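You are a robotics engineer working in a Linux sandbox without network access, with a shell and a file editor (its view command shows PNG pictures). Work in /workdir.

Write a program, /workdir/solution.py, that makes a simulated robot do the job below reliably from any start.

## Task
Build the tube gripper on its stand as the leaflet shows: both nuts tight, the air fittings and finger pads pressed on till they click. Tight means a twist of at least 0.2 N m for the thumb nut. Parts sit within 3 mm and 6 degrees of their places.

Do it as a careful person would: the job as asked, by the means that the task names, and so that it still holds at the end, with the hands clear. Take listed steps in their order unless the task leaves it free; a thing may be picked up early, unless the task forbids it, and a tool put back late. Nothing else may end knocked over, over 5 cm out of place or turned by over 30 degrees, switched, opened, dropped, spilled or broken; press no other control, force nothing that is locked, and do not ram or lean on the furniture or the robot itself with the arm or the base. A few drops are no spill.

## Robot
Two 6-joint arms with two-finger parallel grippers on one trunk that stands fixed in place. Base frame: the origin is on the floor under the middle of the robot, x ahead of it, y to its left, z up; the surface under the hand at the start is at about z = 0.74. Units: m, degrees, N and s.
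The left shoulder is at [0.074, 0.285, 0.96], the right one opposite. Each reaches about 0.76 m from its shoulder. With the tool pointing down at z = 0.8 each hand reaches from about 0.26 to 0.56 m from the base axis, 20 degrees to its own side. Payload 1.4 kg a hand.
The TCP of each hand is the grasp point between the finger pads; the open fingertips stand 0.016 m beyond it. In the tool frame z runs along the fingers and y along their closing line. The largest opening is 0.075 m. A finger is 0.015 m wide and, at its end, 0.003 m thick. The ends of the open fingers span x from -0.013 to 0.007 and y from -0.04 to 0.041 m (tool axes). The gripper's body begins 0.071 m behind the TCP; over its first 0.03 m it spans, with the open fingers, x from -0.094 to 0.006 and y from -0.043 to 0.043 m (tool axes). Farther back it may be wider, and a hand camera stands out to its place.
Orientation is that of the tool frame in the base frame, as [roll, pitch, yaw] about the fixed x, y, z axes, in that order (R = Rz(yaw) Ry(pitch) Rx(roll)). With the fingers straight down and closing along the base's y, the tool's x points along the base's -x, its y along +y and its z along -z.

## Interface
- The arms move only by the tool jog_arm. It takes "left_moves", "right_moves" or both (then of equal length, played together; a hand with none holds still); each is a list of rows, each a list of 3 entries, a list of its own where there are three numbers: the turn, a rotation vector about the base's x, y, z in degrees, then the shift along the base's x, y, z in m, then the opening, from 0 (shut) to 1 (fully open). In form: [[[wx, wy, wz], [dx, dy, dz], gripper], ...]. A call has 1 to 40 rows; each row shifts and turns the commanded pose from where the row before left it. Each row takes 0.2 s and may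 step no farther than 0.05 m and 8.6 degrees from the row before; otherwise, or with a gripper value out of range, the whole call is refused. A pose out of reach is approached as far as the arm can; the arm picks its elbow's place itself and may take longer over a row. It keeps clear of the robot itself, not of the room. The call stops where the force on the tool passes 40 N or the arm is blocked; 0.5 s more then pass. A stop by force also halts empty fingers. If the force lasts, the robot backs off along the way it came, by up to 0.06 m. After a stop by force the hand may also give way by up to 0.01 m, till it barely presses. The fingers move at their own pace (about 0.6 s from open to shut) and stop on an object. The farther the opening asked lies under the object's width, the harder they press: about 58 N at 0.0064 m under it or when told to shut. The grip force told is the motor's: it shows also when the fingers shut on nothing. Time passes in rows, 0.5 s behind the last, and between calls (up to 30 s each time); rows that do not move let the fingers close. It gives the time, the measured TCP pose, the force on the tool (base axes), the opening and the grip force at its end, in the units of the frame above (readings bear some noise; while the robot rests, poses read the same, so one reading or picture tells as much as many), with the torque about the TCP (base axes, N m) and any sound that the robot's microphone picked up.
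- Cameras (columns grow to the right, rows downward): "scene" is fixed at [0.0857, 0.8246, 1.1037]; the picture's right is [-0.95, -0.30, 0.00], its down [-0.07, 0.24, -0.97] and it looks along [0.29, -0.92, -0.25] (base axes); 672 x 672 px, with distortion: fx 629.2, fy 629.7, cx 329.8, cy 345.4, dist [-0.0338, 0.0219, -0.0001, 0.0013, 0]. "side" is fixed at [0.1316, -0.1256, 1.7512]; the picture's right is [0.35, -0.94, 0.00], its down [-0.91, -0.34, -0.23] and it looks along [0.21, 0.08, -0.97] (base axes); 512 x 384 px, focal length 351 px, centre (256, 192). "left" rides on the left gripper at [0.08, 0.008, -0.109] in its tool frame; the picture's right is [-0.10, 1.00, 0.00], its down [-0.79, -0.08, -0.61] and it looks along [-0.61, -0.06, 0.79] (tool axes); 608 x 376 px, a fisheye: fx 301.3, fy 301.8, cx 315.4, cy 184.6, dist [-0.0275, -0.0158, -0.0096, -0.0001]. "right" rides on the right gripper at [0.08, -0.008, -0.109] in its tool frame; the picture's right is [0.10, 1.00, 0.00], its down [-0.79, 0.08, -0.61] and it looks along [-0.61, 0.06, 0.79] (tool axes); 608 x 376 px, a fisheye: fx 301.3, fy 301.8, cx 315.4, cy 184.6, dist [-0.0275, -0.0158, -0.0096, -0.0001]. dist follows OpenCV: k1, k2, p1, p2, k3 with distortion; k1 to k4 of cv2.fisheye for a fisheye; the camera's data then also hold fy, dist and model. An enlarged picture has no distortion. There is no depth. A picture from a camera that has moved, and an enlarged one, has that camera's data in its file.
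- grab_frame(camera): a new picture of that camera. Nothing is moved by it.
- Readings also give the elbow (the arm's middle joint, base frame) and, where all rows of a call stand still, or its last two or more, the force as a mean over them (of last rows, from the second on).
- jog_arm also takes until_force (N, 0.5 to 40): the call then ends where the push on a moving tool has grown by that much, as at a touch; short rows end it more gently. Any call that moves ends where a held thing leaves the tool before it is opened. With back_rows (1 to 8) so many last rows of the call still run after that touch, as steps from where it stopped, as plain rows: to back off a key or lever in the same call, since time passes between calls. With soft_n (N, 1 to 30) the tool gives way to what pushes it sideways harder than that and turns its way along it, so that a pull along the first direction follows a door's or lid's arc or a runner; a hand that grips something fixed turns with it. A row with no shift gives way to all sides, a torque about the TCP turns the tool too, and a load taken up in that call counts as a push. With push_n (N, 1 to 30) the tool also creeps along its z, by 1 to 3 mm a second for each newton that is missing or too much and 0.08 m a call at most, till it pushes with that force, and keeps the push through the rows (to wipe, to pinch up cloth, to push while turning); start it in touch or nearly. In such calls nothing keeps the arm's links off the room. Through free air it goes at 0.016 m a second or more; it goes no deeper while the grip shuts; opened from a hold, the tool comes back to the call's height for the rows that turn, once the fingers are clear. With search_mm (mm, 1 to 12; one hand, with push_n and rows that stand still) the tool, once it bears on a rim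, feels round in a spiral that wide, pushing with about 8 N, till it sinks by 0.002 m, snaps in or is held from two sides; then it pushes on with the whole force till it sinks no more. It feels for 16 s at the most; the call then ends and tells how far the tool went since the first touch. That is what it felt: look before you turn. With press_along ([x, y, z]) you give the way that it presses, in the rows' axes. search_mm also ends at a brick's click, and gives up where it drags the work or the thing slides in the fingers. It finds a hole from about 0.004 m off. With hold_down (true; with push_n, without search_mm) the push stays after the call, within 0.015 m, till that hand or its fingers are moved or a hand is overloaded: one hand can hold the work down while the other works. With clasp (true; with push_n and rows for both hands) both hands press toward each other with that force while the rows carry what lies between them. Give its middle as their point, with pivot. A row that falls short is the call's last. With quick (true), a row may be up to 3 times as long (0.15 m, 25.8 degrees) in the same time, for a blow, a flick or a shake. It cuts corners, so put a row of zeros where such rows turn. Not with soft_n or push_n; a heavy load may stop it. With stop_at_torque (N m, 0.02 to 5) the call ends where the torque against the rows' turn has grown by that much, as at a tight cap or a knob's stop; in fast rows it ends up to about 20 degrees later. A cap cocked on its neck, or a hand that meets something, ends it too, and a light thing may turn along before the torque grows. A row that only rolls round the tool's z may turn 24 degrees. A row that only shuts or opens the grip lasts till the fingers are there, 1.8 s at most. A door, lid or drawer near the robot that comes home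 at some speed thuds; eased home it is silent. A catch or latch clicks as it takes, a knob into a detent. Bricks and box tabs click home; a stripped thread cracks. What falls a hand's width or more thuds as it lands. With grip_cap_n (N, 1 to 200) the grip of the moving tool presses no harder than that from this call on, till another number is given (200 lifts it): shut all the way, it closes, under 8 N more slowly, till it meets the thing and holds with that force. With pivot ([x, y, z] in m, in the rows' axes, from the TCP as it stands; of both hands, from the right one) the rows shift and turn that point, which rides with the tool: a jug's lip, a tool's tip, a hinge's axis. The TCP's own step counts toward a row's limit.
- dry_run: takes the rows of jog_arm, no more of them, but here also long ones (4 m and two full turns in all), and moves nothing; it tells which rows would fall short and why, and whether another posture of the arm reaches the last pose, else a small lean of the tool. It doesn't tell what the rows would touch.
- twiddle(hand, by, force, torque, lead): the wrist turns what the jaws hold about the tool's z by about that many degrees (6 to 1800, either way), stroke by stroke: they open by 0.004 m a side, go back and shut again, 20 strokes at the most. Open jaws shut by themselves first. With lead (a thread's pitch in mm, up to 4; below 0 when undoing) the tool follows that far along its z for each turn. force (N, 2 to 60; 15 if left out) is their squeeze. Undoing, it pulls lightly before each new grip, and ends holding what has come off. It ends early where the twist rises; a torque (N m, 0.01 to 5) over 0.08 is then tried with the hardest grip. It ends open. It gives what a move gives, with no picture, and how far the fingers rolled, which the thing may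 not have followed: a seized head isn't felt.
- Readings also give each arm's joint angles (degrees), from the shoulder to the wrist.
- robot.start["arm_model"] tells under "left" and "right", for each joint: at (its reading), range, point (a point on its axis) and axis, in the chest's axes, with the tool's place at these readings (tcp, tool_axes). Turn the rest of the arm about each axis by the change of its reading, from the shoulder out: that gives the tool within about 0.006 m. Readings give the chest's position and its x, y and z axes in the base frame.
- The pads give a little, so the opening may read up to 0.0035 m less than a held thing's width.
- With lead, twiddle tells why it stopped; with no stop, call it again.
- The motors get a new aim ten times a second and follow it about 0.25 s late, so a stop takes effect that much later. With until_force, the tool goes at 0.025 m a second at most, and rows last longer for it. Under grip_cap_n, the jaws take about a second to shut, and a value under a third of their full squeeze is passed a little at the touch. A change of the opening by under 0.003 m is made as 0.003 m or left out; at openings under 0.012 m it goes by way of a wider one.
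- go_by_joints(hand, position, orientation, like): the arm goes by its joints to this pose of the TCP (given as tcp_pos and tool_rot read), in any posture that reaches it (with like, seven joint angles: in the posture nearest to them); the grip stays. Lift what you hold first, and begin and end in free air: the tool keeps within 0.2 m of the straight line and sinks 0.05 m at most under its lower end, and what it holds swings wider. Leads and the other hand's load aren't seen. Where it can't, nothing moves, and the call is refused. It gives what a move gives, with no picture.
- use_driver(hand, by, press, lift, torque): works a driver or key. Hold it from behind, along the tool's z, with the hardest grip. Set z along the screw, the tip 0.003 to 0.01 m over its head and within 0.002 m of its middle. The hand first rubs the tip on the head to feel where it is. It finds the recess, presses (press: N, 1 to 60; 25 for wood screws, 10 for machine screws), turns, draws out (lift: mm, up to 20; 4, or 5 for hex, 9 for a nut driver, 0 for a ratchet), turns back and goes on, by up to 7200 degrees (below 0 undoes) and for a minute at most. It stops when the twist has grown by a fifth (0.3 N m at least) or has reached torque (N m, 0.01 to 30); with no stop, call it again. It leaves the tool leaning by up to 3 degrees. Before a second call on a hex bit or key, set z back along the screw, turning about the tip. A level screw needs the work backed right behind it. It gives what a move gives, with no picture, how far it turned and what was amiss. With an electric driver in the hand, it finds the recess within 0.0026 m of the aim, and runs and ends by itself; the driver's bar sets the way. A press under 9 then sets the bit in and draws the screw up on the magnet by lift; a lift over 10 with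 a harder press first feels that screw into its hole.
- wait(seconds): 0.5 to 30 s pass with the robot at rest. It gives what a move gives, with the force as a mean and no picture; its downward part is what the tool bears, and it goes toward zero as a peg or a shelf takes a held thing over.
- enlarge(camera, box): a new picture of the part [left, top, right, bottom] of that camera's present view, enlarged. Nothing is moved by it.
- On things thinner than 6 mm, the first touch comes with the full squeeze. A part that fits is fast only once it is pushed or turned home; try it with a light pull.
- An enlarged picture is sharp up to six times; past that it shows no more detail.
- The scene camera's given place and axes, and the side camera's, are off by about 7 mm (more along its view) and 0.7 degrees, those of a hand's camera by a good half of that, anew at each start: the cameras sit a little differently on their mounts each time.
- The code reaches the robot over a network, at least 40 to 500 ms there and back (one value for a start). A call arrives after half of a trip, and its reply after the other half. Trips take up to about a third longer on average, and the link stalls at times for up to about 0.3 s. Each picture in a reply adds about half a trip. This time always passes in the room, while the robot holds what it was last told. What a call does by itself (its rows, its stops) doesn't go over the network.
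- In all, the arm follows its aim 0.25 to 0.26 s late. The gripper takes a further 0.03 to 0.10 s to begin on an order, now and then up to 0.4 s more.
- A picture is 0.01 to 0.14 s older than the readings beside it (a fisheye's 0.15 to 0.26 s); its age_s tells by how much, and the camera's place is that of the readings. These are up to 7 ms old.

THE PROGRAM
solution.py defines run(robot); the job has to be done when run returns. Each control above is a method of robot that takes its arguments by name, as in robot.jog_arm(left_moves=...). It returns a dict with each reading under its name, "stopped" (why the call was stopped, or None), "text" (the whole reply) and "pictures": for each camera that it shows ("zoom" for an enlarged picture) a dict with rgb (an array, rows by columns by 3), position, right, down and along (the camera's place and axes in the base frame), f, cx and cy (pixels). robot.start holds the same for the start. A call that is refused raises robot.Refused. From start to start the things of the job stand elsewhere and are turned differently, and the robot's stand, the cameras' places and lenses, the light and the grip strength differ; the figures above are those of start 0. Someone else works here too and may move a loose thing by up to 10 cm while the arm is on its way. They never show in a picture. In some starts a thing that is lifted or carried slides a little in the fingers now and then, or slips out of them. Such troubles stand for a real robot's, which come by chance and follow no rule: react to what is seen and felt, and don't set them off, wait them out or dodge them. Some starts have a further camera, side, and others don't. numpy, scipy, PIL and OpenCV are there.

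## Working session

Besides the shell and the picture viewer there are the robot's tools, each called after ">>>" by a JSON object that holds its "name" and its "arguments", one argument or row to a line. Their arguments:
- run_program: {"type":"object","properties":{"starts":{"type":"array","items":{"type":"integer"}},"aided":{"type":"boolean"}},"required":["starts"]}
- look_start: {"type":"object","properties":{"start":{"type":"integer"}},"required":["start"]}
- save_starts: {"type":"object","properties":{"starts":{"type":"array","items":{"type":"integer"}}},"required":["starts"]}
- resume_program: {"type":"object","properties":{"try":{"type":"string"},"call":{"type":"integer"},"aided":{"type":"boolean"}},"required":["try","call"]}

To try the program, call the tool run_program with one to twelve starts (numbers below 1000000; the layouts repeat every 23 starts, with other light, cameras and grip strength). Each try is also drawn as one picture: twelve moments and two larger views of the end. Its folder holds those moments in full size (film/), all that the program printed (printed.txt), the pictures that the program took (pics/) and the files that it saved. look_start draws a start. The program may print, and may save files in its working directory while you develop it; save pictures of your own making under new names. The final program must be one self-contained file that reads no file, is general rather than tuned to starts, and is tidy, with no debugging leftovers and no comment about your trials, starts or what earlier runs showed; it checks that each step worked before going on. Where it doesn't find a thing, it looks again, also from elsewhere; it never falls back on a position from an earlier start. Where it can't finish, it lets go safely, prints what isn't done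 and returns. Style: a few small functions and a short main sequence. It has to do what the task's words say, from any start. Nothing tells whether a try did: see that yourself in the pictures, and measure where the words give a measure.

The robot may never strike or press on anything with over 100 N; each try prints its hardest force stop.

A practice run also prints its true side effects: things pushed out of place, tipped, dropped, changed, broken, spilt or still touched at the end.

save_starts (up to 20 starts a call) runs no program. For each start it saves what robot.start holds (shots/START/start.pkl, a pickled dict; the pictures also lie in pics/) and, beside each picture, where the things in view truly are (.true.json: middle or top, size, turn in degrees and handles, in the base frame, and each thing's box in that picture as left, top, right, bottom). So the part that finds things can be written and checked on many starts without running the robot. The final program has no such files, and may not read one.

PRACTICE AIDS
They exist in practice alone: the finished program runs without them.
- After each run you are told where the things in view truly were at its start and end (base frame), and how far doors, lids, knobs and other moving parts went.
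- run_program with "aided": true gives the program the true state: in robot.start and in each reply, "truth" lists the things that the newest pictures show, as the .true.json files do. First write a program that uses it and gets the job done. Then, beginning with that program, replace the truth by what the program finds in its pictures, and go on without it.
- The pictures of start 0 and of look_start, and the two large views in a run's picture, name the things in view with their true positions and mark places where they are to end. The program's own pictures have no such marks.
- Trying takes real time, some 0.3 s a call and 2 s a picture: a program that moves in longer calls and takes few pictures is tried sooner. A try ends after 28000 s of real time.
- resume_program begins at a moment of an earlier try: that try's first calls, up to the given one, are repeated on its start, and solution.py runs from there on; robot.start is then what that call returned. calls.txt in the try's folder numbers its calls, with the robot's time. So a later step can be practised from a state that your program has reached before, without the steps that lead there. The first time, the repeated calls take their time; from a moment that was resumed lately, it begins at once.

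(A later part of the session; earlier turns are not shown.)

>>> {"name": "run_program", "arguments": {
  "starts": [46,71,51,53,77,79,58,59,62,63,65,45]
}}

```text
start 46: the program ran to its end; ended at 1813 s after 949 calls; force stops 0; side effects: none; picture: runs/042_start46/film.png
truly, at the start (base frame, m): gripper stand middle [0.416, 0.0, 0.782], turned -89.0 degrees; spacer plate middle [0.238, 0.156, 0.756], turned -87.0 degrees; gripper body middle [0.406, 0.265, 0.81], turned -9.0 degrees; dowel pin middle [0.244, -0.126, 0.766], turned -75.0 degrees; jaw sensor middle [0.427, -0.135, 0.772], turned -89.0 degrees; gripper finger middle [0.456, -0.218, 0.767], turned 114.0 degrees; dowel pin middle [0.472, -0.125, 0.766], turned -111.0 degrees; jaw sensor middle [0.428, -0.18, 0.772], turned -89.0 degrees; gripper finger middle [0.246, -0.181, 0.767], turned 126.0 degrees; thumb nut middle [0.562, -0.2, 0.752], turned 111.0 degrees; red air fitting middle [0.518, 0.017, 0.757], turned -127.0 degrees; finger pad middle [0.319, -0.224, 0.758], turned 30.0 degrees; thumb nut middle [0.552, -0.259, 0.758], turned 7.0 degrees; blue air fitting middle [0.508, -0.107, 0.757], turned -63.0 degrees; finger pad middle [0.268, -0.01, 0.758], turned 122.0 degrees; sample label middle [0.486, -0.385, 0.815], turned -90.0 degrees
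truly, at the end (base frame, m): gripper stand middle [0.416, 0.0, 0.782], turned -89.0 degrees; spacer plate middle [0.426, 0.0, 0.787], turned -89.0 degrees; gripper body middle [0.42, 0.001, 0.853], turned -89.0 degrees; dowel pin middle [0.438, -0.035, 0.785], turned -42.0 degrees; jaw sensor middle [0.457, -0.015, 0.845], turned -89.0 degrees; gripper finger middle [0.425, 0.019, 0.886], turned -89.0 degrees; jaw sensor middle [0.457, 0.017, 0.845], turned -89.0 degrees; gripper finger middle [0.426, -0.017, 0.886], turned 90.0 degrees; thumb nut middle [0.427, -0.062, 0.808], turned -153.0 degrees; red air fitting middle [0.386, 0.016, 0.848], turned 117.0 degrees; finger pad middle [0.425, 0.019, 0.913], turned -90.0 degrees; thumb nut middle [0.426, 0.062, 0.808], turned 17.0 degrees; blue air fitting middle [0.386, -0.016, 0.848], turned 157.0 degrees; finger pad middle [0.426, -0.017, 0.913], turned -89.0 degrees; brown mailer left front ear middle [0.268, -0.555, 0.741], turned to -0.0 degrees (shut 90.0, open 0.0); brown mailer left inner wall middle [0.365, -0.481, 0.741], turned to 0.0 degrees (shut 90.0, open 0.0)
truly, parts that move: brown mailer left front ear turns from 90 (shut) to 0 (open) degrees: -0 at the start, -0 to -0 on the way, -0 at the end; brown mailer left inner wall turns from 90 (shut) to 0 (open) degrees: 0 at the start, 0 to 0 on the way, 0 at the end
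The gripper is built.

start 71: the program ran to its end; ended at 2119 s after 1070 calls; force stops 0; side effects: none; picture: runs/042_start71/film.png
truly, at the start (base frame, m): gripper stand middle [0.346, 0.262, 0.782], turned 3.0 degrees; spacer plate middle [0.28, 0.485, 0.761], turned 132.0 degrees; gripper body middle [0.51, 0.472, 0.81], turned 97.0 degrees; dowel pin middle [0.378, 0.153, 0.766], turned -167.0 degrees; jaw sensor middle [0.425, 0.084, 0.772], turned -88.0 degrees; gripper finger middle [0.407, 0.392, 0.767], turned 109.0 degrees; dowel pin middle [0.329, -0.026, 0.766], turned -12.0 degrees; jaw sensor middle [0.426, 0.039, 0.772], turned -88.0 degrees; gripper finger middle [0.293, 0.122, 0.767], turned 156.0 degrees; thumb nut middle [0.508, 0.242, 0.758], turned 125.0 degrees; red air fitting middle [0.285, -0.008, 0.757], turned -159.0 degrees; finger pad middle [0.5, -0.092, 0.75], turned -89.0 degrees; thumb nut middle [0.503, 0.124, 0.758], turned 117.0 degrees; blue air fitting middle [0.556, 0.256, 0.751], turned 28.0 degrees; finger pad middle [0.525, 0.077, 0.758], turned -35.0 degrees; brown mailer left front ear middle [0.268, -0.355, 0.741], turned to -0.0 degrees (shut 90.0, open 0.0)
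truly, at the end (base frame, m): gripper stand middle [0.346, 0.262, 0.782], turned 3.0 degrees; spacer plate middle [0.345, 0.271, 0.787], turned 3.0 degrees; gripper body middle [0.345, 0.265, 0.853], turned 2.0 degrees; dowel pin middle [0.381, 0.284, 0.785], turned 76.0 degrees; jaw sensor middle [0.36, 0.303, 0.845], turned 2.0 degrees; gripper finger middle [0.327, 0.27, 0.886], turned 2.0 degrees; dowel pin middle [0.309, 0.281, 0.785], turned 115.0 degrees; jaw sensor middle [0.328, 0.302, 0.845], turned 3.0 degrees; gripper finger middle [0.363, 0.272, 0.886], turned -177.0 degrees; thumb nut middle [0.283, 0.269, 0.808], turned -109.0 degrees; red air fitting middle [0.331, 0.231, 0.848], turned -146.0 degrees; finger pad middle [0.327, 0.271, 0.913], turned 2.0 degrees; thumb nut middle [0.407, 0.275, 0.808], turned -178.0 degrees; blue air fitting middle [0.363, 0.232, 0.848], turned -135.0 degrees; finger pad middle [0.363, 0.272, 0.913], turned 3.0 degrees; brown mailer front wall middle [0.267, -0.49, 0.741], turned to 0.0 degrees (shut 90.0, open 0.0)
truly, parts that move: brown mailer left front ear turns from 90 (shut) to 0 (open) degrees: -0 at the start, -0 to -0 on the way, -0 at the end; brown mailer front wall turns from 90 (shut) to 0 (open) degrees: 0 at the start, 0 to 0 on the way, 0 at the end; brown mailer left outer wall turns from 90 (shut) to 0 (open) degrees: 0 at the start, 0 to 0 on the way, 0 at the end
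The gripper is built.

start 51: the program ran to its end; ended at 2123 s after 1315 calls; force stops 0; side effects: none; picture: runs/042_start51/film.png
truly, at the start (base frame, m): gripper stand middle [0.555, 0.206, 0.782], turned -91.0 degrees; spacer plate middle [0.45, 0.45, 0.763], turned 36.0 degrees; gripper body middle [0.621, 0.462, 0.81], turned -178.0 degrees; dowel pin middle [0.698, 0.259, 0.756], turned -19.0 degrees; jaw sensor middle [0.562, 0.071, 0.772], turned -91.0 degrees; gripper finger middle [0.406, 0.274, 0.767], turned 147.0 degrees; dowel pin middle [0.379, -0.027, 0.766], turned 102.0 degrees; jaw sensor middle [0.561, 0.026, 0.772], turned -91.0 degrees; gripper finger middle [0.395, 0.116, 0.767], turned 102.0 degrees; thumb nut middle [0.453, -0.065, 0.758], turned 32.0 degrees; red air fitting middle [0.502, 0.078, 0.757], turned -24.0 degrees; finger pad middle [0.41, -0.042, 0.758], turned 136.0 degrees; thumb nut middle [0.461, 0.011, 0.758], turned -171.0 degrees; blue air fitting middle [0.542, -0.106, 0.747], turned -22.0 degrees; finger pad middle [0.407, 0.159, 0.758], turned -170.0 degrees; brown mailer left front ear middle [0.418, -0.355, 0.741], turned to -0.0 degrees (shut 90.0, open 0.0)
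truly, at the end (base frame, m): gripper stand middle [0.491, 0.233, 0.782], turned -136.0 degrees; spacer plate middle [0.498, 0.226, 0.787], turned -136.0 degrees; gripper body middle [0.494, 0.231, 0.853], turned -136.0 degrees; jaw sensor middle [0.508, 0.193, 0.845], turned -136.0 degrees; gripper finger middle [0.485, 0.214, 0.886], turned -136.0 degrees; dowel pin middle [0.479, 0.193, 0.785], turned 100.0 degrees; gripper finger middle [0.511, 0.239, 0.886], turned -136.0 degrees; thumb nut middle [0.453, 0.183, 0.808], turned 33.0 degrees; red air fitting middle [0.481, 0.266, 0.848], turned 93.0 degrees; finger pad middle [0.485, 0.214, 0.913], turned -136.0 degrees; thumb nut middle [0.542, 0.268, 0.808], turned 22.0 degrees; blue air fitting middle [0.458, 0.244, 0.848], turned -117.0 degrees; finger pad middle [0.511, 0.239, 0.913], turned -137.0 degrees; brown mailer front wall middle [0.417, -0.49, 0.741], turned to 0.0 degrees (shut 90.0, open 0.0); brown mailer left front ear middle [0.418, -0.355, 0.741], turned to -0.0 degrees (shut 90.0, open 0.0); brown mailer right front ear middle [0.418, -0.625, 0.741], turned to -0.0 degrees (shut 90.0, open 0.0)
truly, parts that move: brown mailer left front ear turns from 90 (shut) to 0 (open) degrees: -0 at the start, -0 to -0 on the way, -0 at the end; brown mailer front wall turns from 90 (shut) to 0 (open) degrees: 0 at the start, 0 to 0 on the way, 0 at the end; brown mailer left inner wall turns from 90 (shut) to 0 (open) degrees: 0 at the start, 0 to 0 on the way, 0 at the end; brown mailer right front ear turns from 90 (shut) to 0 (open) degrees: -0 at the start, -0 to -0 on the way, -0 at the end
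The gripper is built.

start 53: the program ran to its end; ended at 1595 s after 795 calls; force stops 0; side effects: none; picture: runs/042_start53/film.png
truly, at the start (base frame, m): gripper stand middle [0.36, 0.061, 0.782], turned 166.0 degrees; spacer plate middle [0.35, 0.302, 0.764], turned -46.0 degrees; gripper body middle [0.57, 0.248, 0.81], turned 151.0 degrees; dowel pin middle [0.374, -0.246, 0.756], turned 64.0 degrees; jaw sensor middle [0.467, -0.074, 0.772], turned -89.0 degrees; gripper finger middle [0.301, 0.189, 0.767], turned -88.0 degrees; dowel pin middle [0.51, 0.143, 0.766], turned 19.0 degrees; jaw sensor middle [0.468, -0.119, 0.772], turned -89.0 degrees; gripper finger middle [0.379, 0.18, 0.767], turned 66.0 degrees; thumb nut middle [0.602, -0.14, 0.752], turned 16.0 degrees; red air fitting middle [0.602, 0.087, 0.759], turned -6.0 degrees; finger pad middle [0.364, -0.137, 0.758], turned 106.0 degrees; thumb nut middle [0.41, -0.061, 0.758], turned 107.0 degrees; blue air fitting middle [0.473, -0.169, 0.757], turned 107.0 degrees; finger pad middle [0.562, 0.022, 0.758], turned 101.0 degrees; beige kit board middle [0.43, 0.06, 0.752], turned -89.0 degrees
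truly, at the end (base frame, m): gripper stand middle [0.36, 0.061, 0.782], turned 166.0 degrees; spacer plate middle [0.357, 0.052, 0.787], turned 166.0 degrees; gripper body middle [0.359, 0.058, 0.853], turned 166.0 degrees; dowel pin middle [0.32, 0.05, 0.785], turned -4.0 degrees; jaw sensor middle [0.335, 0.026, 0.845], turned -14.0 degrees; gripper finger middle [0.34, 0.056, 0.886], turned -14.0 degrees; dowel pin middle [0.389, 0.032, 0.785], turned -9.0 degrees; jaw sensor middle [0.366, 0.018, 0.845], turned -13.0 degrees; gripper finger middle [0.375, 0.048, 0.886], turned -14.0 degrees; thumb nut middle [0.297, 0.066, 0.808], turned 43.0 degrees; red air fitting middle [0.383, 0.087, 0.848], turned -158.0 degrees; finger pad middle [0.34, 0.056, 0.913], turned 166.0 degrees; thumb nut middle [0.418, 0.037, 0.808], turned -122.0 degrees; blue air fitting middle [0.352, 0.095, 0.848], turned 47.0 degrees; finger pad middle [0.375, 0.048, 0.913], turned 166.0 degrees; brown mailer left front ear middle [0.318, -0.505, 0.741], turned to -0.0 degrees (shut 90.0, open 0.0)
truly, parts that move: brown mailer left front ear turns from 90 (shut) to 0 (open) degrees: -0 at the start, -0 to -0 on the way, -0 at the end; brown mailer left inner wall turns from 90 (shut) to 0 (open) degrees: 0 at the start, 0 to 0 on the way, 0 at the end
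The gripper is built.

start 77: the program ran to its end; ended at 1612 s after 883 calls; force stops 0; side effects: none; picture: runs/042_start77/film.png
truly, at the start (base frame, m): gripper stand middle [0.476, 0.103, 0.782], turned -92.0 degrees; spacer plate middle [0.305, 0.316, 0.756], turned -71.0 degrees; gripper body middle [0.554, 0.326, 0.81], turned 156.0 degrees; dowel pin middle [0.521, -0.124, 0.766], turned -157.0 degrees; jaw sensor middle [0.482, -0.032, 0.772], turned -92.0 degrees; gripper finger middle [0.299, 0.189, 0.767], turned -70.0 degrees; dowel pin middle [0.595, 0.09, 0.766], turned 144.0 degrees; jaw sensor middle [0.481, -0.077, 0.772], turned -92.0 degrees; gripper finger middle [0.291, 0.008, 0.767], turned -86.0 degrees; thumb nut middle [0.328, -0.077, 0.758], turned 143.0 degrees; red air fitting middle [0.339, 0.061, 0.757], turned 172.0 degrees; finger pad middle [0.358, 0.154, 0.758], turned -116.0 degrees; thumb nut middle [0.476, -0.207, 0.75], turned -165.0 degrees; blue air fitting middle [0.407, -0.16, 0.757], turned 158.0 degrees; finger pad middle [0.268, 0.114, 0.75], turned -155.0 degrees; beige kit board middle [0.451, 0.104, 0.752], turned -92.0 degrees
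truly, at the end (base frame, m): gripper stand middle [0.476, 0.103, 0.782], turned -92.0 degrees; spacer plate middle [0.486, 0.102, 0.787], turned -92.0 degrees; gripper body middle [0.48, 0.102, 0.853], turned -92.0 degrees; dowel pin middle [0.496, 0.066, 0.785], turned -174.0 degrees; jaw sensor middle [0.517, 0.085, 0.845], turned -92.0 degrees; gripper finger middle [0.485, 0.084, 0.886], turned -92.0 degrees; dowel pin middle [0.498, 0.138, 0.785], turned -143.0 degrees; jaw sensor middle [0.517, 0.117, 0.845], turned -91.0 degrees; gripper finger middle [0.486, 0.12, 0.886], turned 88.0 degrees; thumb nut middle [0.484, 0.041, 0.808], turned -33.0 degrees; red air fitting middle [0.446, 0.119, 0.848], turned 103.0 degrees; finger pad middle [0.487, 0.12, 0.913], turned 88.0 degrees; thumb nut middle [0.488, 0.165, 0.808], turned -3.0 degrees; blue air fitting middle [0.445, 0.087, 0.848], turned -107.0 degrees; finger pad middle [0.485, 0.084, 0.913], turned -92.0 degrees; brown mailer left front ear middle [0.318, -0.455, 0.741], turned to -0.0 degrees (shut 90.0, open 0.0)
truly, parts that move: brown mailer left front ear turns from 90 (shut) to 0 (open) degrees: -0 at the start, -0 to -0 on the way, -0 at the end; brown mailer left inner wall turns from 90 (shut) to 0 (open) degrees: 0 at the start, 0 to 0 on the way, 0 at the end
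The gripper is built.

start 79: the program ran to its end; ended at 1938 s after 1060 calls; force stops 0; side effects: none; picture: runs/042_start79/film.png
truly, at the start (base frame, m): gripper stand middle [0.468, 0.196, 0.782], turned -92.0 degrees; spacer plate middle [0.364, 0.371, 0.763], turned 160.0 degrees; gripper body middle [0.52, 0.422, 0.81], turned 80.0 degrees; dowel pin middle [0.312, 0.191, 0.766], turned -31.0 degrees; jaw sensor middle [0.473, 0.061, 0.772], turned -92.0 degrees; gripper finger middle [0.311, 0.032, 0.767], turned 10.0 degrees; dowel pin middle [0.384, -0.117, 0.744], turned 174.0 degrees; jaw sensor middle [0.472, 0.016, 0.772], turned -92.0 degrees; gripper finger middle [0.282, 0.13, 0.767], turned 160.0 degrees; thumb nut middle [0.356, -0.064, 0.758], turned 167.0 degrees; red air fitting middle [0.583, -0.053, 0.757], turned -103.0 degrees; finger pad middle [0.348, 0.145, 0.758], turned 109.0 degrees; thumb nut middle [0.573, 0.138, 0.758], turned 66.0 degrees; blue air fitting middle [0.447, 0.006, 0.757], turned 3.0 degrees; finger pad middle [0.629, 0.17, 0.75], turned -30.0 degrees; beige kit board middle [0.443, 0.197, 0.752], turned -92.0 degrees
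truly, at the end (base frame, m): gripper stand middle [0.468, 0.196, 0.782], turned -92.0 degrees; spacer plate middle [0.478, 0.195, 0.787], turned -92.0 degrees; gripper body middle [0.472, 0.195, 0.853], turned -92.0 degrees; dowel pin middle [0.491, 0.231, 0.785], turned -156.0 degrees; jaw sensor middle [0.51, 0.21, 0.845], turned -92.0 degrees; gripper finger middle [0.479, 0.213, 0.886], turned 88.0 degrees; dowel pin middle [0.488, 0.16, 0.785], turned -150.0 degrees; jaw sensor middle [0.509, 0.178, 0.845], turned -92.0 degrees; gripper finger middle [0.478, 0.177, 0.886], turned -92.0 degrees; thumb nut middle [0.476, 0.134, 0.808], turned -35.0 degrees; red air fitting middle [0.439, 0.213, 0.848], turned 97.0 degrees; finger pad middle [0.478, 0.177, 0.913], turned -92.0 degrees; thumb nut middle [0.481, 0.258, 0.808], turned -117.0 degrees; blue air fitting middle [0.438, 0.181, 0.848], turned -46.0 degrees; finger pad middle [0.479, 0.213, 0.913], turned -92.0 degrees; brown mailer front wall middle [0.317, -0.49, 0.741], turned to 0.0 degrees (shut 90.0, open 0.0)
truly, parts that move: brown mailer front wall turns from 90 (shut) to 0 (open) degrees: 0 at the start, 0 to 0 on the way, 0 at the end; brown mailer left front ear turns from 90 (shut) to 0 (open) degrees: -0 at the start, -0 to -0 on the way, -0 at the end; brown mailer left inner wall turns from 90 (shut) to 0 (open) degrees: 0 at the start, 0 to 0 on the way, 0 at the end
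The gripper is built.

start 58: the program ran to its end; ended at 1847 s after 966 calls; force stops 1, the hardest at 40 N; side effects: none; picture: runs/042_start58/film.png
truly, at the start (base frame, m): gripper stand middle [0.433, 0.181, 0.782], turned -87.0 degrees; spacer plate middle [0.318, 0.47, 0.756], turned -180.0 degrees; gripper body middle [0.462, 0.387, 0.81], turned -87.0 degrees; dowel pin middle [0.279, 0.147, 0.766], turned 48.0 degrees; jaw sensor middle [0.45, 0.046, 0.772], turned -87.0 degrees; gripper finger middle [0.285, 0.257, 0.767], turned 110.0 degrees; dowel pin middle [0.55, -0.021, 0.766], turned 120.0 degrees; jaw sensor middle [0.452, 0.001, 0.772], turned -87.0 degrees; gripper finger middle [0.546, 0.129, 0.767], turned 130.0 degrees; thumb nut middle [0.467, -0.091, 0.758], turned -76.0 degrees; red air fitting middle [0.295, -0.073, 0.757], turned 81.0 degrees; finger pad middle [0.23, 0.199, 0.75], turned -169.0 degrees; thumb nut middle [0.321, 0.066, 0.758], turned 65.0 degrees; blue air fitting middle [0.384, -0.116, 0.757], turned -171.0 degrees; finger pad middle [0.552, -0.081, 0.758], turned -175.0 degrees; brown mailer left front ear middle [0.268, -0.405, 0.741], turned to -0.0 degrees (shut 90.0, open 0.0)
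truly, at the end (base frame, m): gripper stand middle [0.433, 0.181, 0.782], turned -87.0 degrees; spacer plate middle [0.442, 0.181, 0.787], turned -87.0 degrees; gripper body middle [0.437, 0.18, 0.853], turned -87.0 degrees; dowel pin middle [0.452, 0.217, 0.785], turned -29.0 degrees; jaw sensor middle [0.475, 0.166, 0.845], turned -87.0 degrees; gripper finger middle [0.444, 0.162, 0.886], turned 93.0 degrees; dowel pin middle [0.456, 0.146, 0.785], turned -144.0 degrees; jaw sensor middle [0.473, 0.198, 0.845], turned -87.0 degrees; gripper finger middle [0.442, 0.198, 0.886], turned 93.0 degrees; thumb nut middle [0.446, 0.119, 0.808], turned 23.0 degrees; red air fitting middle [0.402, 0.194, 0.848], turned 117.0 degrees; finger pad middle [0.444, 0.162, 0.913], turned -87.0 degrees; thumb nut middle [0.44, 0.243, 0.808], turned 177.0 degrees; blue air fitting middle [0.404, 0.163, 0.848], turned -143.0 degrees; finger pad middle [0.442, 0.198, 0.915], turned 93.0 degrees; brown mailer left front ear middle [0.268, -0.405, 0.741], turned to -0.0 degrees (shut 90.0, open 0.0)
truly, parts that move: brown mailer left front ear turns from 90 (shut) to 0 (open) degrees: -0 at the start, -0 to -0 on the way, -0 at the end; brown mailer left outer wall turns from 90 (shut) to 0 (open) degrees: 0 at the start, 0 to 0 on the way, 0 at the end
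The gripper is built.

start 59: the program ran to its end; ended at 2797 s after 1660 calls; force stops 0; side effects: none; picture: runs/042_start59/film.png
truly, at the start (base frame, m): gripper stand middle [0.497, 0.022, 0.782], turned -90.0 degrees; spacer plate middle [0.347, 0.003, 0.756], turned -102.0 degrees; gripper body middle [0.657, 0.218, 0.807], turned 123.0 degrees; dowel pin middle [0.617, -0.184, 0.766], turned 159.0 degrees; jaw sensor middle [0.506, -0.114, 0.772], turned -90.0 degrees; gripper finger middle [0.433, -0.167, 0.767], turned -75.0 degrees; dowel pin middle [0.371, -0.244, 0.766], turned 167.0 degrees; jaw sensor middle [0.505, -0.159, 0.772], turned -90.0 degrees; gripper finger middle [0.462, -0.261, 0.767], turned -119.0 degrees; thumb nut middle [0.647, -0.081, 0.753], turned -91.0 degrees; red air fitting middle [0.651, 0.017, 0.747], turned -18.0 degrees; finger pad middle [0.507, 0.143, 0.758], turned -40.0 degrees; thumb nut middle [0.511, -0.203, 0.758], turned -130.0 degrees; blue air fitting middle [0.644, -0.277, 0.747], turned 26.0 degrees; finger pad middle [0.405, 0.004, 0.758], turned 174.0 degrees; beige kit board middle [0.472, 0.022, 0.752], turned -90.0 degrees
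truly, at the end (base frame, m): gripper stand middle [0.432, 0.073, 0.782], turned -143.0 degrees; spacer plate middle [0.438, 0.066, 0.787], turned -143.0 degrees; gripper body middle [0.434, 0.071, 0.853], turned -143.0 degrees; dowel pin middle [0.474, 0.078, 0.785], turned 150.0 degrees; jaw sensor middle [0.443, 0.032, 0.845], turned -143.0 degrees; gripper finger middle [0.433, -0.167, 0.767], turned -75.0 degrees; dowel pin middle [0.416, 0.035, 0.785], turned -145.0 degrees; jaw sensor middle [0.469, 0.051, 0.845], turned 36.0 degrees; gripper finger middle [0.462, -0.261, 0.767], turned -119.0 degrees; thumb nut middle [0.488, 0.102, 0.808], turned 55.0 degrees; red air fitting middle [0.753, -0.01, 0.748], turned 1.0 degrees; finger pad middle [0.357, 0.148, 0.758], turned -31.0 degrees; thumb nut middle [0.388, 0.028, 0.808], turned 84.0 degrees; blue air fitting middle [0.644, -0.277, 0.747], turned 26.0 degrees; finger pad middle [0.429, -0.12, 0.758], turned -67.0 degrees; sample label middle [0.586, -0.385, 0.815], turned -90.0 degrees
truly, parts that move: brown mailer left front ear turns from 90 (shut) to 0 (open) degrees: -0 at the start, -0 to -0 on the way, -0 at the end; brown mailer left inner wall turns from 90 (shut) to 0 (open) degrees: 0 at the start, 0 to 0 on the way, 0 at the end
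DevStop too many failures. Done 8

start 62: the program ran to its end; ended at 1750 s after 1004 calls; force stops 0; side effects: none; picture: runs/042_start62/film.png
truly, at the start (base frame, m): gripper stand middle [0.422, 0.115, 0.782], turned -93.0 degrees; spacer plate middle [0.273, 0.366, 0.756], turned 78.0 degrees; gripper body middle [0.614, 0.032, 0.798], turned -94.0 degrees; dowel pin middle [0.555, 0.312, 0.766], turned -106.0 degrees; jaw sensor middle [0.425, -0.02, 0.772], turned -93.0 degrees; gripper finger middle [0.238, 0.104, 0.767], turned -84.0 degrees; dowel pin middle [0.456, -0.167, 0.766], turned -144.0 degrees; jaw sensor middle [0.423, -0.065, 0.772], turned -93.0 degrees; gripper finger middle [0.225, 0.152, 0.757], turned -139.0 degrees; thumb nut middle [0.265, -0.149, 0.758], turned 100.0 degrees; red air fitting middle [0.301, 0.118, 0.757], turned -94.0 degrees; finger pad middle [0.298, 0.027, 0.758], turned 76.0 degrees; thumb nut middle [0.378, -0.172, 0.758], turned 99.0 degrees; blue air fitting middle [0.32, -0.021, 0.757], turned -56.0 degrees; finger pad middle [0.273, -0.029, 0.758], turned -174.0 degrees; beige kit board middle [0.397, 0.116, 0.752], turned -93.0 degrees
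truly, at the end (base frame, m): gripper stand middle [0.422, 0.115, 0.782], turned -93.0 degrees; spacer plate middle [0.432, 0.115, 0.787], turned -93.0 degrees; gripper body middle [0.426, 0.115, 0.853], turned -93.0 degrees; jaw sensor middle [0.462, 0.097, 0.845], turned -93.0 degrees; gripper finger middle [0.433, 0.133, 0.886], turned 86.0 degrees; dowel pin middle [0.441, 0.078, 0.785], turned 166.0 degrees; jaw sensor middle [0.464, 0.129, 0.845], turned -94.0 degrees; gripper finger middle [0.431, 0.097, 0.886], turned 87.0 degrees; thumb nut middle [0.435, 0.176, 0.808], turned 63.0 degrees; red air fitting middle [0.393, 0.133, 0.848], turned 154.0 degrees; finger pad middle [0.431, 0.097, 0.913], turned -93.0 degrees; thumb nut middle [0.429, 0.052, 0.808], turned 86.0 degrees; blue air fitting middle [0.391, 0.101, 0.848], turned 129.0 degrees; finger pad middle [0.433, 0.133, 0.913], turned 87.0 degrees; brown mailer left front ear middle [0.268, -0.455, 0.741], turned to -0.0 degrees (shut 90.0, open 0.0); brown mailer front wall middle [0.267, -0.59, 0.741], turned to 0.0 degrees (shut 90.0, open 0.0)
truly, parts that move: brown mailer left front ear turns from 90 (shut) to 0 (open) degrees: -0 at the start, -0 to -0 on the way, -0 at the end; brown mailer left wall top turns from 90 (shut) to 0 (open) degrees: 0 at the start, 0 to 0 on the way, 0 at the end; brown mailer left inner wall turns from 90 (shut) to 0 (open) degrees: 0 at the start, 0 to 0 on the way, 0 at the end; brown mailer front wall turns from 90 (shut) to 0 (open) degrees: 0 at the start, 0 to 0 on the way, 0 at the end
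The gripper is built.

start 63: the program ran to its end; ended at 1982 s after 1000 calls; force stops 0; side effects: none; picture: runs/042_start63/film.png
truly, at the start (base frame, m): gripper stand middle [0.453, 0.23, 0.782], turned -92.0 degrees; spacer plate middle [0.367, 0.409, 0.763], turned 24.0 degrees; gripper body middle [0.666, 0.362, 0.793], turned 101.0 degrees; dowel pin middle [0.595, 0.01, 0.744], turned -62.0 degrees; jaw sensor middle [0.458, 0.094, 0.772], turned -92.0 degrees; gripper finger middle [0.494, 0.04, 0.767], turned -108.0 degrees; dowel pin middle [0.351, 0.087, 0.766], turned 53.0 degrees; jaw sensor middle [0.456, 0.049, 0.772], turned -92.0 degrees; gripper finger middle [0.366, -0.058, 0.767], turned 105.0 degrees; thumb nut middle [0.318, 0.016, 0.758], turned 30.0 degrees; red air fitting middle [0.333, 0.169, 0.757], turned -59.0 degrees; finger pad middle [0.583, 0.2, 0.758], turned 166.0 degrees; thumb nut middle [0.27, 0.087, 0.758], turned 5.0 degrees; blue air fitting middle [0.406, 0.053, 0.757], turned 36.0 degrees; finger pad middle [0.322, 0.133, 0.758], turned 108.0 degrees; beige kit board middle [0.428, 0.231, 0.752], turned -92.0 degrees
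truly, at the end (base frame, m): gripper stand middle [0.453, 0.23, 0.782], turned -92.0 degrees; spacer plate middle [0.462, 0.229, 0.787], turned -92.0 degrees; gripper body middle [0.456, 0.229, 0.853], turned -92.0 degrees; dowel pin middle [0.473, 0.193, 0.785], turned 35.0 degrees; jaw sensor middle [0.494, 0.244, 0.845], turned -91.0 degrees; gripper finger middle [0.462, 0.211, 0.886], turned -92.0 degrees; dowel pin middle [0.475, 0.265, 0.785], turned -11.0 degrees; jaw sensor middle [0.493, 0.212, 0.845], turned 88.0 degrees; gripper finger middle [0.463, 0.247, 0.886], turned 88.0 degrees; thumb nut middle [0.465, 0.291, 0.808], turned 57.0 degrees; red air fitting middle [0.423, 0.246, 0.848], turned 97.0 degrees; finger pad middle [0.462, 0.211, 0.913], turned 88.0 degrees; thumb nut middle [0.461, 0.167, 0.808], turned -69.0 degrees; blue air fitting middle [0.422, 0.214, 0.848], turned -133.0 degrees; finger pad middle [0.463, 0.247, 0.913], turned -92.0 degrees; brown mailer front wall middle [0.317, -0.49, 0.741], turned to 0.0 degrees (shut 90.0, open 0.0)
truly, parts that move: brown mailer front wall turns from 90 (shut) to 0 (open) degrees: 0 at the start, 0 to 0 on the way, 0 at the end; brown mailer left front ear turns from 90 (shut) to 0 (open) degrees: -0 at the start, -0 to -0 on the way, -0 at the end
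The gripper is built.

start 65: the program ran to its end; ended at 1605 s after 946 calls; force stops 0; side effects: none; picture: runs/042_start65/film.png
truly, at the start (base frame, m): gripper stand middle [0.525, 0.105, 0.782], turned -89.0 degrees; spacer plate middle [0.358, 0.233, 0.756], turned -81.0 degrees; gripper body middle [0.424, 0.414, 0.809], turned -29.0 degrees; dowel pin middle [0.668, -0.086, 0.756], turned 68.0 degrees; jaw sensor middle [0.537, -0.029, 0.772], turned -89.0 degrees; gripper finger middle [0.421, 0.228, 0.767], turned 156.0 degrees; dowel pin middle [0.322, 0.015, 0.756], turned -112.0 degrees; jaw sensor middle [0.538, -0.074, 0.772], turned -89.0 degrees; gripper finger middle [0.618, 0.146, 0.767], turned -159.0 degrees; thumb nut middle [0.652, 0.047, 0.758], turned -75.0 degrees; red air fitting middle [0.377, -0.136, 0.757], turned 128.0 degrees; finger pad middle [0.424, 0.185, 0.758], turned -34.0 degrees; thumb nut middle [0.39, 0.042, 0.758], turned -87.0 degrees; blue air fitting middle [0.358, -0.016, 0.757], turned 79.0 degrees; finger pad middle [0.412, 0.005, 0.758], turned 12.0 degrees; beige kit board middle [0.5, 0.105, 0.752], turned -89.0 degrees
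truly, at the end (base frame, m): gripper stand middle [0.47, 0.123, 0.782], turned -127.0 degrees; spacer plate middle [0.478, 0.117, 0.806], turned 53.0 degrees; gripper body middle [0.424, 0.415, 0.809], turned -29.0 degrees; jaw sensor middle [0.537, -0.029, 0.772], turned -89.0 degrees; gripper finger middle [0.422, 0.228, 0.767], turned 156.0 degrees; dowel pin middle [0.465, 0.081, 0.785], turned -61.0 degrees; jaw sensor middle [0.538, -0.074, 0.772], turned -89.0 degrees; gripper finger middle [0.618, 0.146, 0.767], turned -159.0 degrees; thumb nut middle [0.417, -0.17, 0.758], turned -166.0 degrees; red air fitting middle [0.377, -0.136, 0.757], turned 128.0 degrees; finger pad middle [0.366, -0.072, 0.758], turned -155.0 degrees; thumb nut middle [0.527, 0.263, 0.758], turned 64.0 degrees; blue air fitting middle [0.358, -0.016, 0.757], turned 79.0 degrees; finger pad middle [0.412, 0.005, 0.758], turned 16.0 degrees; brown mailer left front ear middle [0.368, -0.455, 0.741], turned to -0.0 degrees (shut 90.0, open 0.0); brown mailer front wall middle [0.367, -0.59, 0.741], turned to 0.0 degrees (shut 90.0, open 0.0)
truly, parts that move: brown mailer left front ear turns from 90 (shut) to 0 (open) degrees: -0 at the start, -0 to -0 on the way, -0 at the end; brown mailer front wall turns from 90 (shut) to 0 (open) degrees: 0 at the start, 0 to 0 on the way, 0 at the end
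Stopped: the spacer could not be fitted. Done 2

start 45: the program ran to its end; ended at 2387 s after 1271 calls; force stops 0; side effects: none; picture: runs/042_start45/film.png
truly, at the start (base frame, m): gripper stand middle [0.561, 0.089, 0.781], turned -14.0 degrees; spacer plate middle [0.289, 0.294, 0.756], turned -57.0 degrees; gripper body middle [0.591, 0.275, 0.81], turned 83.0 degrees; dowel pin middle [0.439, -0.252, 0.744], turned -177.0 degrees; jaw sensor middle [0.479, -0.068, 0.772], turned -87.0 degrees; gripper finger middle [0.404, 0.245, 0.767], turned -31.0 degrees; dowel pin middle [0.354, 0.097, 0.766], turned 122.0 degrees; jaw sensor middle [0.481, -0.113, 0.772], turned -87.0 degrees; gripper finger middle [0.322, -0.18, 0.767], turned 31.0 degrees; thumb nut middle [0.308, 0.092, 0.758], turned 45.0 degrees; red air fitting middle [0.607, -0.23, 0.757], turned -169.0 degrees; finger pad middle [0.277, 0.049, 0.758], turned 170.0 degrees; thumb nut middle [0.368, -0.071, 0.758], turned 149.0 degrees; blue air fitting middle [0.397, -0.151, 0.757], turned -135.0 degrees; finger pad middle [0.518, -0.027, 0.758], turned -26.0 degrees; beige kit board middle [0.437, 0.065, 0.752], turned -87.0 degrees
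truly, at the end (base frame, m): gripper stand middle [0.472, 0.16, 0.782], turned 57.0 degrees; spacer plate middle [0.463, 0.165, 0.787], turned 57.0 degrees; gripper body middle [0.468, 0.162, 0.853], turned 57.0 degrees; dowel pin middle [0.473, 0.201, 0.785], turned -60.0 degrees; jaw sensor middle [0.445, 0.196, 0.845], turned -123.0 degrees; gripper finger middle [0.453, 0.15, 0.886], turned -123.0 degrees; dowel pin middle [0.435, 0.141, 0.785], turned -30.0 degrees; jaw sensor middle [0.428, 0.169, 0.845], turned -122.0 degrees; gripper finger middle [0.473, 0.181, 0.886], turned 57.0 degrees; thumb nut middle [0.43, 0.113, 0.808], turned 39.0 degrees; red air fitting middle [0.488, 0.131, 0.848], turned -112.0 degrees; finger pad middle [0.472, 0.181, 0.913], turned -122.0 degrees; thumb nut middle [0.497, 0.217, 0.808], turned 142.0 degrees; blue air fitting middle [0.505, 0.158, 0.848], turned -94.0 degrees; finger pad middle [0.453, 0.151, 0.913], turned -122.0 degrees; brown mailer left front ear middle [0.318, -0.505, 0.741], turned to -0.0 degrees (shut 90.0, open 0.0)
truly, parts that move: brown mailer left front ear turns from 90 (shut) to 0 (open) degrees: -0 at the start, -0 to -0 on the way, -0 at the end; brown mailer left inner wall turns from 90 (shut) to 0 (open) degrees: 0 at the start, 0 to 0 on the way, 0 at the end
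The gripper is built.
```

```bash
cd /workdir; sl(){ awk -F'[][ ]' -v A=$2 -v B=$3 '{n=$2+0} (n>=A&&n<=B)' runs/$1/log.txt | cut -c1-190; }; echo 58; grep -n "CHECK step 13" runs/042_start58/log.txt; sl 042_start58 900 970 | tail -32; echo 65; grep -E "spacer|!!" runs/042_start65/log.txt | cut -c1-190 | head -50
```

```text
58
263:[801 1476s c302] CHECK step 13 pad 801
[903 1741s c419]    hold pad v 178 sup 0.85 col 0.87 turn [0.7 0.2 0.6] shift [ 1.   0.2 -1.2]
[903 1741s c419] - put_down
[906 1745s c420]    hold pad v 179 sup 0.77 col 0.95 turn [ 0.1 -0.   0. ] shift [ 0.1  0.1 -0.3]
[909 1748s c420]     push [-0.  -0.  -1.5] left [0.  1.  2.6] F [0.3, -0.2, 3.2] w 14.3
[912 1752s c448] plan pad [325.   4. 762.] left skew [ 0. -0. -0.] w 16 open 32.0 32.0 tilt 45.0 30.0 q [-36.  30. 129.  -9.  34.  49.] [-32.  59.  75.  62.  25. -53.] ('stage', array([328.,
[912 1752s c448] - pick
[915 1783s c448]    obs pad v 180 sup 0.61 col 0.96 turn [ 1.   1.9 -0.7] shift [ 0.8 -0.4 -0.2]
[923 1791s c448]    hold pad v 181 sup 0.86 col 0.86 turn [-1.5  0.2  0. ] shift [-0.9  0.4  0. ]
[923 1791s c448] - put_down
[926 1797s c449]    hold pad v 182 sup 0.62 col 0.96 turn [ 0.1 -0.  -0.1] shift [-0.8 -0.  -0.3]
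[929 1800s c449]     push [-0.  -0.  -1.5] left [ 0.5 -0.3  4.1] F [-2.6, 0.9, 3.2] w 14.4
[932 1804s c450] plan pad [326.   3. 764.] left skew [ 0.  0. -0.] w 16 open 32.0 32.0 tilt 15.0 15.0 q [-48.  40.  98.  40. -16. -73.] [-21.  29.  81.  58.  -7. -17.] final
[932 1804s c450] - pick
[935 1808s c450]    obs pad v 183 sup 0.87 col 0.99 turn [ 0.9  0.2 -0.2] shift [ 3.1  0.2 -2.3]
[942 1815s c450]    hold pad v 184 sup 0.82 col 0.84 turn [-1.3 -0.5 -0.3] shift [-1.6 -0.4  0.7]
[945 1820s c452]    fit stand v 185 sup 0.57 col 0.91 turn [-0.  -0.1  0.3] shift [-0.1  1.9  0.1]
[948 1824s c452]    hold pad v 186 sup 0.83 col 0.83 turn [ 0.1  0.  -0. ] shift [-0.1 -0.   0.1]
[951 1826s c455]    fit stand v 187 sup 0.59 col 0.91 turn [ 0.  -0.  -0.1] shift [ 0.2 -0.3  0.1]
[956 1833s c455]    > heard: snap
[956 1833s c455]     push [-0. -0. -7.] left [ 1.7 -0.4 -0. ] F [4.8, -1.2, 8.3] w 15.2
[957 1834s c455]     push [ -0.  -0. -10.] left [ 1.1 -1.9  1. ] F [-5.9, 3.1, 7.5] w 15.2
[958 1835s c455]     push [-0. -0. -7.] left [ 1.5 -0.5 -0.6] F [-9.1, 3.7, 3.3] w 15.2
[959 1836s c455]     push_home moved [-0.1  1.1 -1. ]
[964 1842s c455]    fit stand v 188 sup 0.63 col 0.93 turn [-0.1  0.  -0.3] shift [-0.3 -2.   0.1]
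[964 1842s c456] sighted pad [ 0.4 -0.3  0.3  0.3  0.7 -0.8]
[964 1842s c456] DONE pad failures 2 365s
[964 1842s c456] !! The gripper is built.
[964 1842s c456] - recover
[966 1847s c456] END
65
[108 248s c104] inspect spacer True v 33 [346.3 230.3 756.2] moved 1.0 tilt 0.0 sup 0.81 col 1.00 credit 0.31
[363 768s c246] CHECK step 2 spacer 363
[363 768s c246] plan spacer [346. 230. 756.] left skew [0. 0. 0.] w 44 open 60.0 60.0 tilt 0.0 0.0 q [-21.  28. 123.  26.  -0.  59.] [-19.  50.  74.  53.  -1. -73.] final
[366 774s c247]    obs spacer v 84 sup 0.79 col 0.99 turn [ 0.2 -0.3  0.4] shift [-1.3  2.5  0.6]
[373 783s c247]    hold spacer v 85 sup 0.83 col 0.99 turn [-0.   0.1  0. ] shift [ 0.8 -0.  -0.3]
[379 793s c248]    hold spacer v 87 sup 0.81 col 1.00 turn [0.  0.1 0. ] shift [-0.  -0.   0.1]
[399 822s c250] sighted spacer [ 7.6 -0.5 -0.4 -0.2  0.1 19.1]
[399 822s c251] plan spacer [464. 112. 807.] left skew [-0.  0. -0.] w 44 open 60.0 60.0 tilt 8.0 0.0 q [-18.  41.  86.  42.   3. -72.] [-19.  49.  75.  52.  -0. -73.] final
[402 828s c251]    obs spacer v 90 sup 0.85 col 1.00 turn [1.6 0.2 0.6] shift [ 0.8  1.2 -0.6]
[409 838s c251]    hold spacer v 91 sup 0.81 col 0.98 turn [ 0.1  0.2 -0.1] shift [ 1.4 -0.   0.4]
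[415 845s c252]    hold spacer v 93 sup 0.79 col 0.98 turn [ 0.  0. -0.] shift [ 0.  0. -0.]
[433 872s c253] sighted spacer [ 7.5 -0.6 -0.4 -0.3  0.  19.1]
[433 872s c255] plan spacer [464. 113. 808.] left skew [ 0.  0. -0.] w 44 open 60.0 60.0 tilt 8.0 1.0 q [-18.  41.  86.  42.   2. -72.] [-19.  49.  76.  52.  -1. -73.] final
[436 879s c255]    obs spacer v 96 sup 0.84 col 0.99 turn [1.6 0.1 0.6] shift [ 0.6  1.1 -0.8]
[444 889s c255]    hold spacer v 97 sup 0.79 col 0.98 turn [ 0.2  0.4 -0.1] shift [1.7 0.  0.6]
[450 896s c256]    hold spacer v 99 sup 0.75 col 0.99 turn [ 0.  -0.1  0. ] shift [ 0.1 -0.  -0.2]
[471 925s c258] sighted spacer [ 7.5 -0.6 -0.4 -0.3  0.  19.1]
[471 925s c259] plan spacer [464. 112. 807.] left skew [-0.  0. -0.] w 44 open 60.0 60.0 tilt 8.0 1.0 q [-18.  41.  86.  42.   2. -72.] [-19.  49.  76.  51.  -1. -73.] final
[474 932s c260]    obs spacer v 102 sup 0.85 col 0.99 turn [1.6 0.2 0.7] shift [ 0.9  1.1 -0.8]
[486 947s c260]    hold spacer v 103 sup 0.80 col 0.98 turn [ 0.1  0.4 -0.2] shift [ 1.6 -0.   0.8]
[492 954s c261]    hold spacer v 105 sup 0.75 col 0.98 turn [ 0.  -0.1 -0. ] shift [ 0.1 -0.  -0.2]
[513 983s c262] sighted spacer [ 7.5 -0.6 -0.4 -0.4  0.1 19.1]
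[513 983s c264] plan spacer [464. 112. 807.] left skew [-0. -0. -0.] w 44 open 60.0 60.0 tilt 8.0 1.0 q [-18.  41.  86.  42.   2. -72.] [-19.  49.  76.  52.  -1. -73.] final
[516 991s c264]    obs spacer v 108 sup 0.84 col 0.99 turn [1.5 0.1 0.6] shift [ 0.8  1.1 -0.7]
[523 1000s c265]    hold spacer v 109 sup 0.79 col 0.98 turn [0.1 0.3 0. ] shift [ 0.9 -0.1  0.1]
[529 1007s c265]    hold spacer v 111 sup 0.82 col 0.98 turn [ 0.  0. -0.] shift [ 0.  0. -0.]
[547 1034s c267] sighted spacer [ 7.5 -0.6 -0.4 -0.3  0.1 19.1]
[547 1034s c268] plan spacer [464. 113. 808.] left skew [0. 0. 0.] w 44 open 60.0 60.0 tilt 8.0 1.0 q [-18.  41.  86.  42.   2. -72.] [-19.  49.  76.  52.  -1. -73.] final
[550 1041s c269]    obs spacer v 114 sup 0.84 col 0.99 turn [1.7 0.  0.6] shift [ 0.4  1.1 -0.7]
[557 1051s c269]    hold spacer v 115 sup 0.80 col 0.98 turn [ 0.1  0.5 -0.1] shift [ 0.5 -0.   0.5]
[563 1058s c270]    hold spacer v 117 sup 0.81 col 0.97 turn [ 0.  -0.1  0. ] shift [-0.  -0.  -0.2]
[582 1085s c271] sighted spacer [ 7.5 -0.6 -0.4 -0.3  0.1 19.1]
[582 1085s c273] plan spacer [464. 113. 807.] left skew [0. 0. 0.] w 44 open 60.0 60.0 tilt 8.0 1.0 q [-18.  41.  86.  42.   2. -72.] [-19.  49.  76.  51.  -1. -73.] final
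[585 1092s c273]    obs spacer v 120 sup 0.82 col 0.99 turn [1.7 0.2 0.6] shift [ 0.8  0.7 -0.7]
[592 1102s c273]    hold spacer v 121 sup 0.77 col 0.99 turn [0.1 0.2 0. ] shift [ 0.5 -0.1  0.5]
[598 1109s c274]    hold spacer v 123 sup 0.82 col 0.98 turn [ 0.  0. -0.] shift [-0.  0. -0.]
[617 1136s c276] sighted spacer [ 7.6 -0.6 -0.4 -0.3  0.  19.1]
[617 1136s c277] plan spacer [464. 112. 807.] left skew [0. 0. 0.] w 44 open 60.0 60.0 tilt 8.0 1.0 q [-18.  41.  86.  42.   2. -72.] [-19.  49.  75.  52.  -1. -73.] final
[620 1144s c277]    obs spacer v 126 sup 0.84 col 0.99 turn [ 1.6 -0.   0.6] shift [ 0.7  1.  -0.7]
[627 1153s c278]    hold spacer v 127 sup 0.81 col 0.97 turn [ 0.1  0.2 -0. ] shift [ 0.5 -0.1  0.3]
[633 1160s c278]    hold spacer v 129 sup 0.84 col 0.98 turn [ 0.  0. -0.] shift [-0.  0. -0.]
[652 1186s c280] sighted spacer [ 7.5 -0.5 -0.4 -0.3  0.1 19.1]
[652 1186s c281] plan spacer [464. 112. 807.] left skew [ 0.  0. -0.] w 44 open 60.0 60.0 tilt 8.0 1.0 q [-18.  41.  86.  42.   2. -72.] [-19.  49.  76.  52.  -1. -73.] final
[655 1193s c281]    obs spacer v 132 sup 0.84 col 0.99 turn [1.6 0.  0.7] shift [ 0.6  1.2 -0.8]
[667 1208s c282]    hold spacer v 133 sup 0.79 col 0.97 turn [ 0.3  0.4 -0.2] shift [1.7 0.  0.6]
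[673 1216s c283]    hold spacer v 135 sup 0.77 col 0.99 turn [ 0.  -0.1  0. ] shift [ 0.1 -0.  -0.2]
[692 1242s c284] sighted spacer [ 7.5 -0.6 -0.4 -0.3  0.1 19.1]
[692 1242s c285] plan spacer [464. 112. 808.] left skew [0. 0. 0.] w 44 open 60.0 60.0 tilt 8.0 1.0 q [-18.  41.  86.  42.   2. -72.] [-19.  49.  76.  52.  -1. -73.] final
[695 1249s c285]    obs spacer v 138 sup 0.85 col 0.99 turn [1.6 0.1 0.6] shift [ 0.5  1.1 -0.9]
[703 1260s c286]    hold spacer v 139 sup 0.80 col 0.99 turn [ 0.2  0.3 -0. ] shift [ 0.7 -0.1  0.3]
```

```bash
cd /workdir; grep -E "red fitting|!!|stopped" runs/042_start59/log.txt | cut -c1-230 | head -70
```

```text
[108 238s c102] inspect red fitting True v 33 [642.1   9.1 753.8] moved 3.1 tilt 91.0 sup 0.88 col 0.81 credit 0.48
[716 1443s c295] CHECK step 8 red fitting 716
[716 1443s c300] plan red fitting [642.   9. 754.] left skew [-0. -0. -0.] w 13.7 open 24.7 29.7 tilt 45.0 60.0 q [-20.  72.  52.  22.  31.  92.] [ -3.  48.  96.  47.  60. -74.] final
[719 1454s c300]    obs red fitting v 135 sup 0.71 col 0.73 turn [1.2 0.8 2.2] shift [ 3.3 -2.9 -3.4]
[726 1461s c301] !! Trying again: the fingers do not get down beside the red fitting
[735 1480s c303] inspect red fitting True v 137 [644.8   5.7 750.3] moved 3.6 tilt 91.0 sup 0.70 col 0.82 credit 0.30
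[735 1480s c307] plan red fitting [645.   6. 750.] left skew [-0. -0.  0.] w 13.7 open 26.2 29.7 tilt 38.0 0.0 q [-20.  71.  56.  16.   3. -87.] [ -8.  24. 130.  26.   1. -95.] ('stage', array([343., 183., 757.]), np.float64(90.0)
[739 1497s c308]    obs red fitting v 138 sup 0.79 col 0.80 turn [-0.4 -0.4 -0.9] shift [ 1.2  1.9 -0.2]
[748 1508s c308] !! Trying again: the fingers missed the red fitting
[880 1689s c326] !! Trying again: no red fitting is to be seen
[1010 1871s c346] !! Trying again: no red fitting is to be seen
[1140 2060s c366] !! Trying again: no red fitting is to be seen
[1270 2245s c386] !! Trying again: no red fitting is to be seen
[1400 2426s c404] !! Trying again: no red fitting is to be seen
[1530 2613s c421] !! Trying again: no red fitting is to be seen
[1660 2796s c439] !! Trying again: no red fitting is to be seen
[1660 2796s c439] !! DevStop too many failures. Done 8
```

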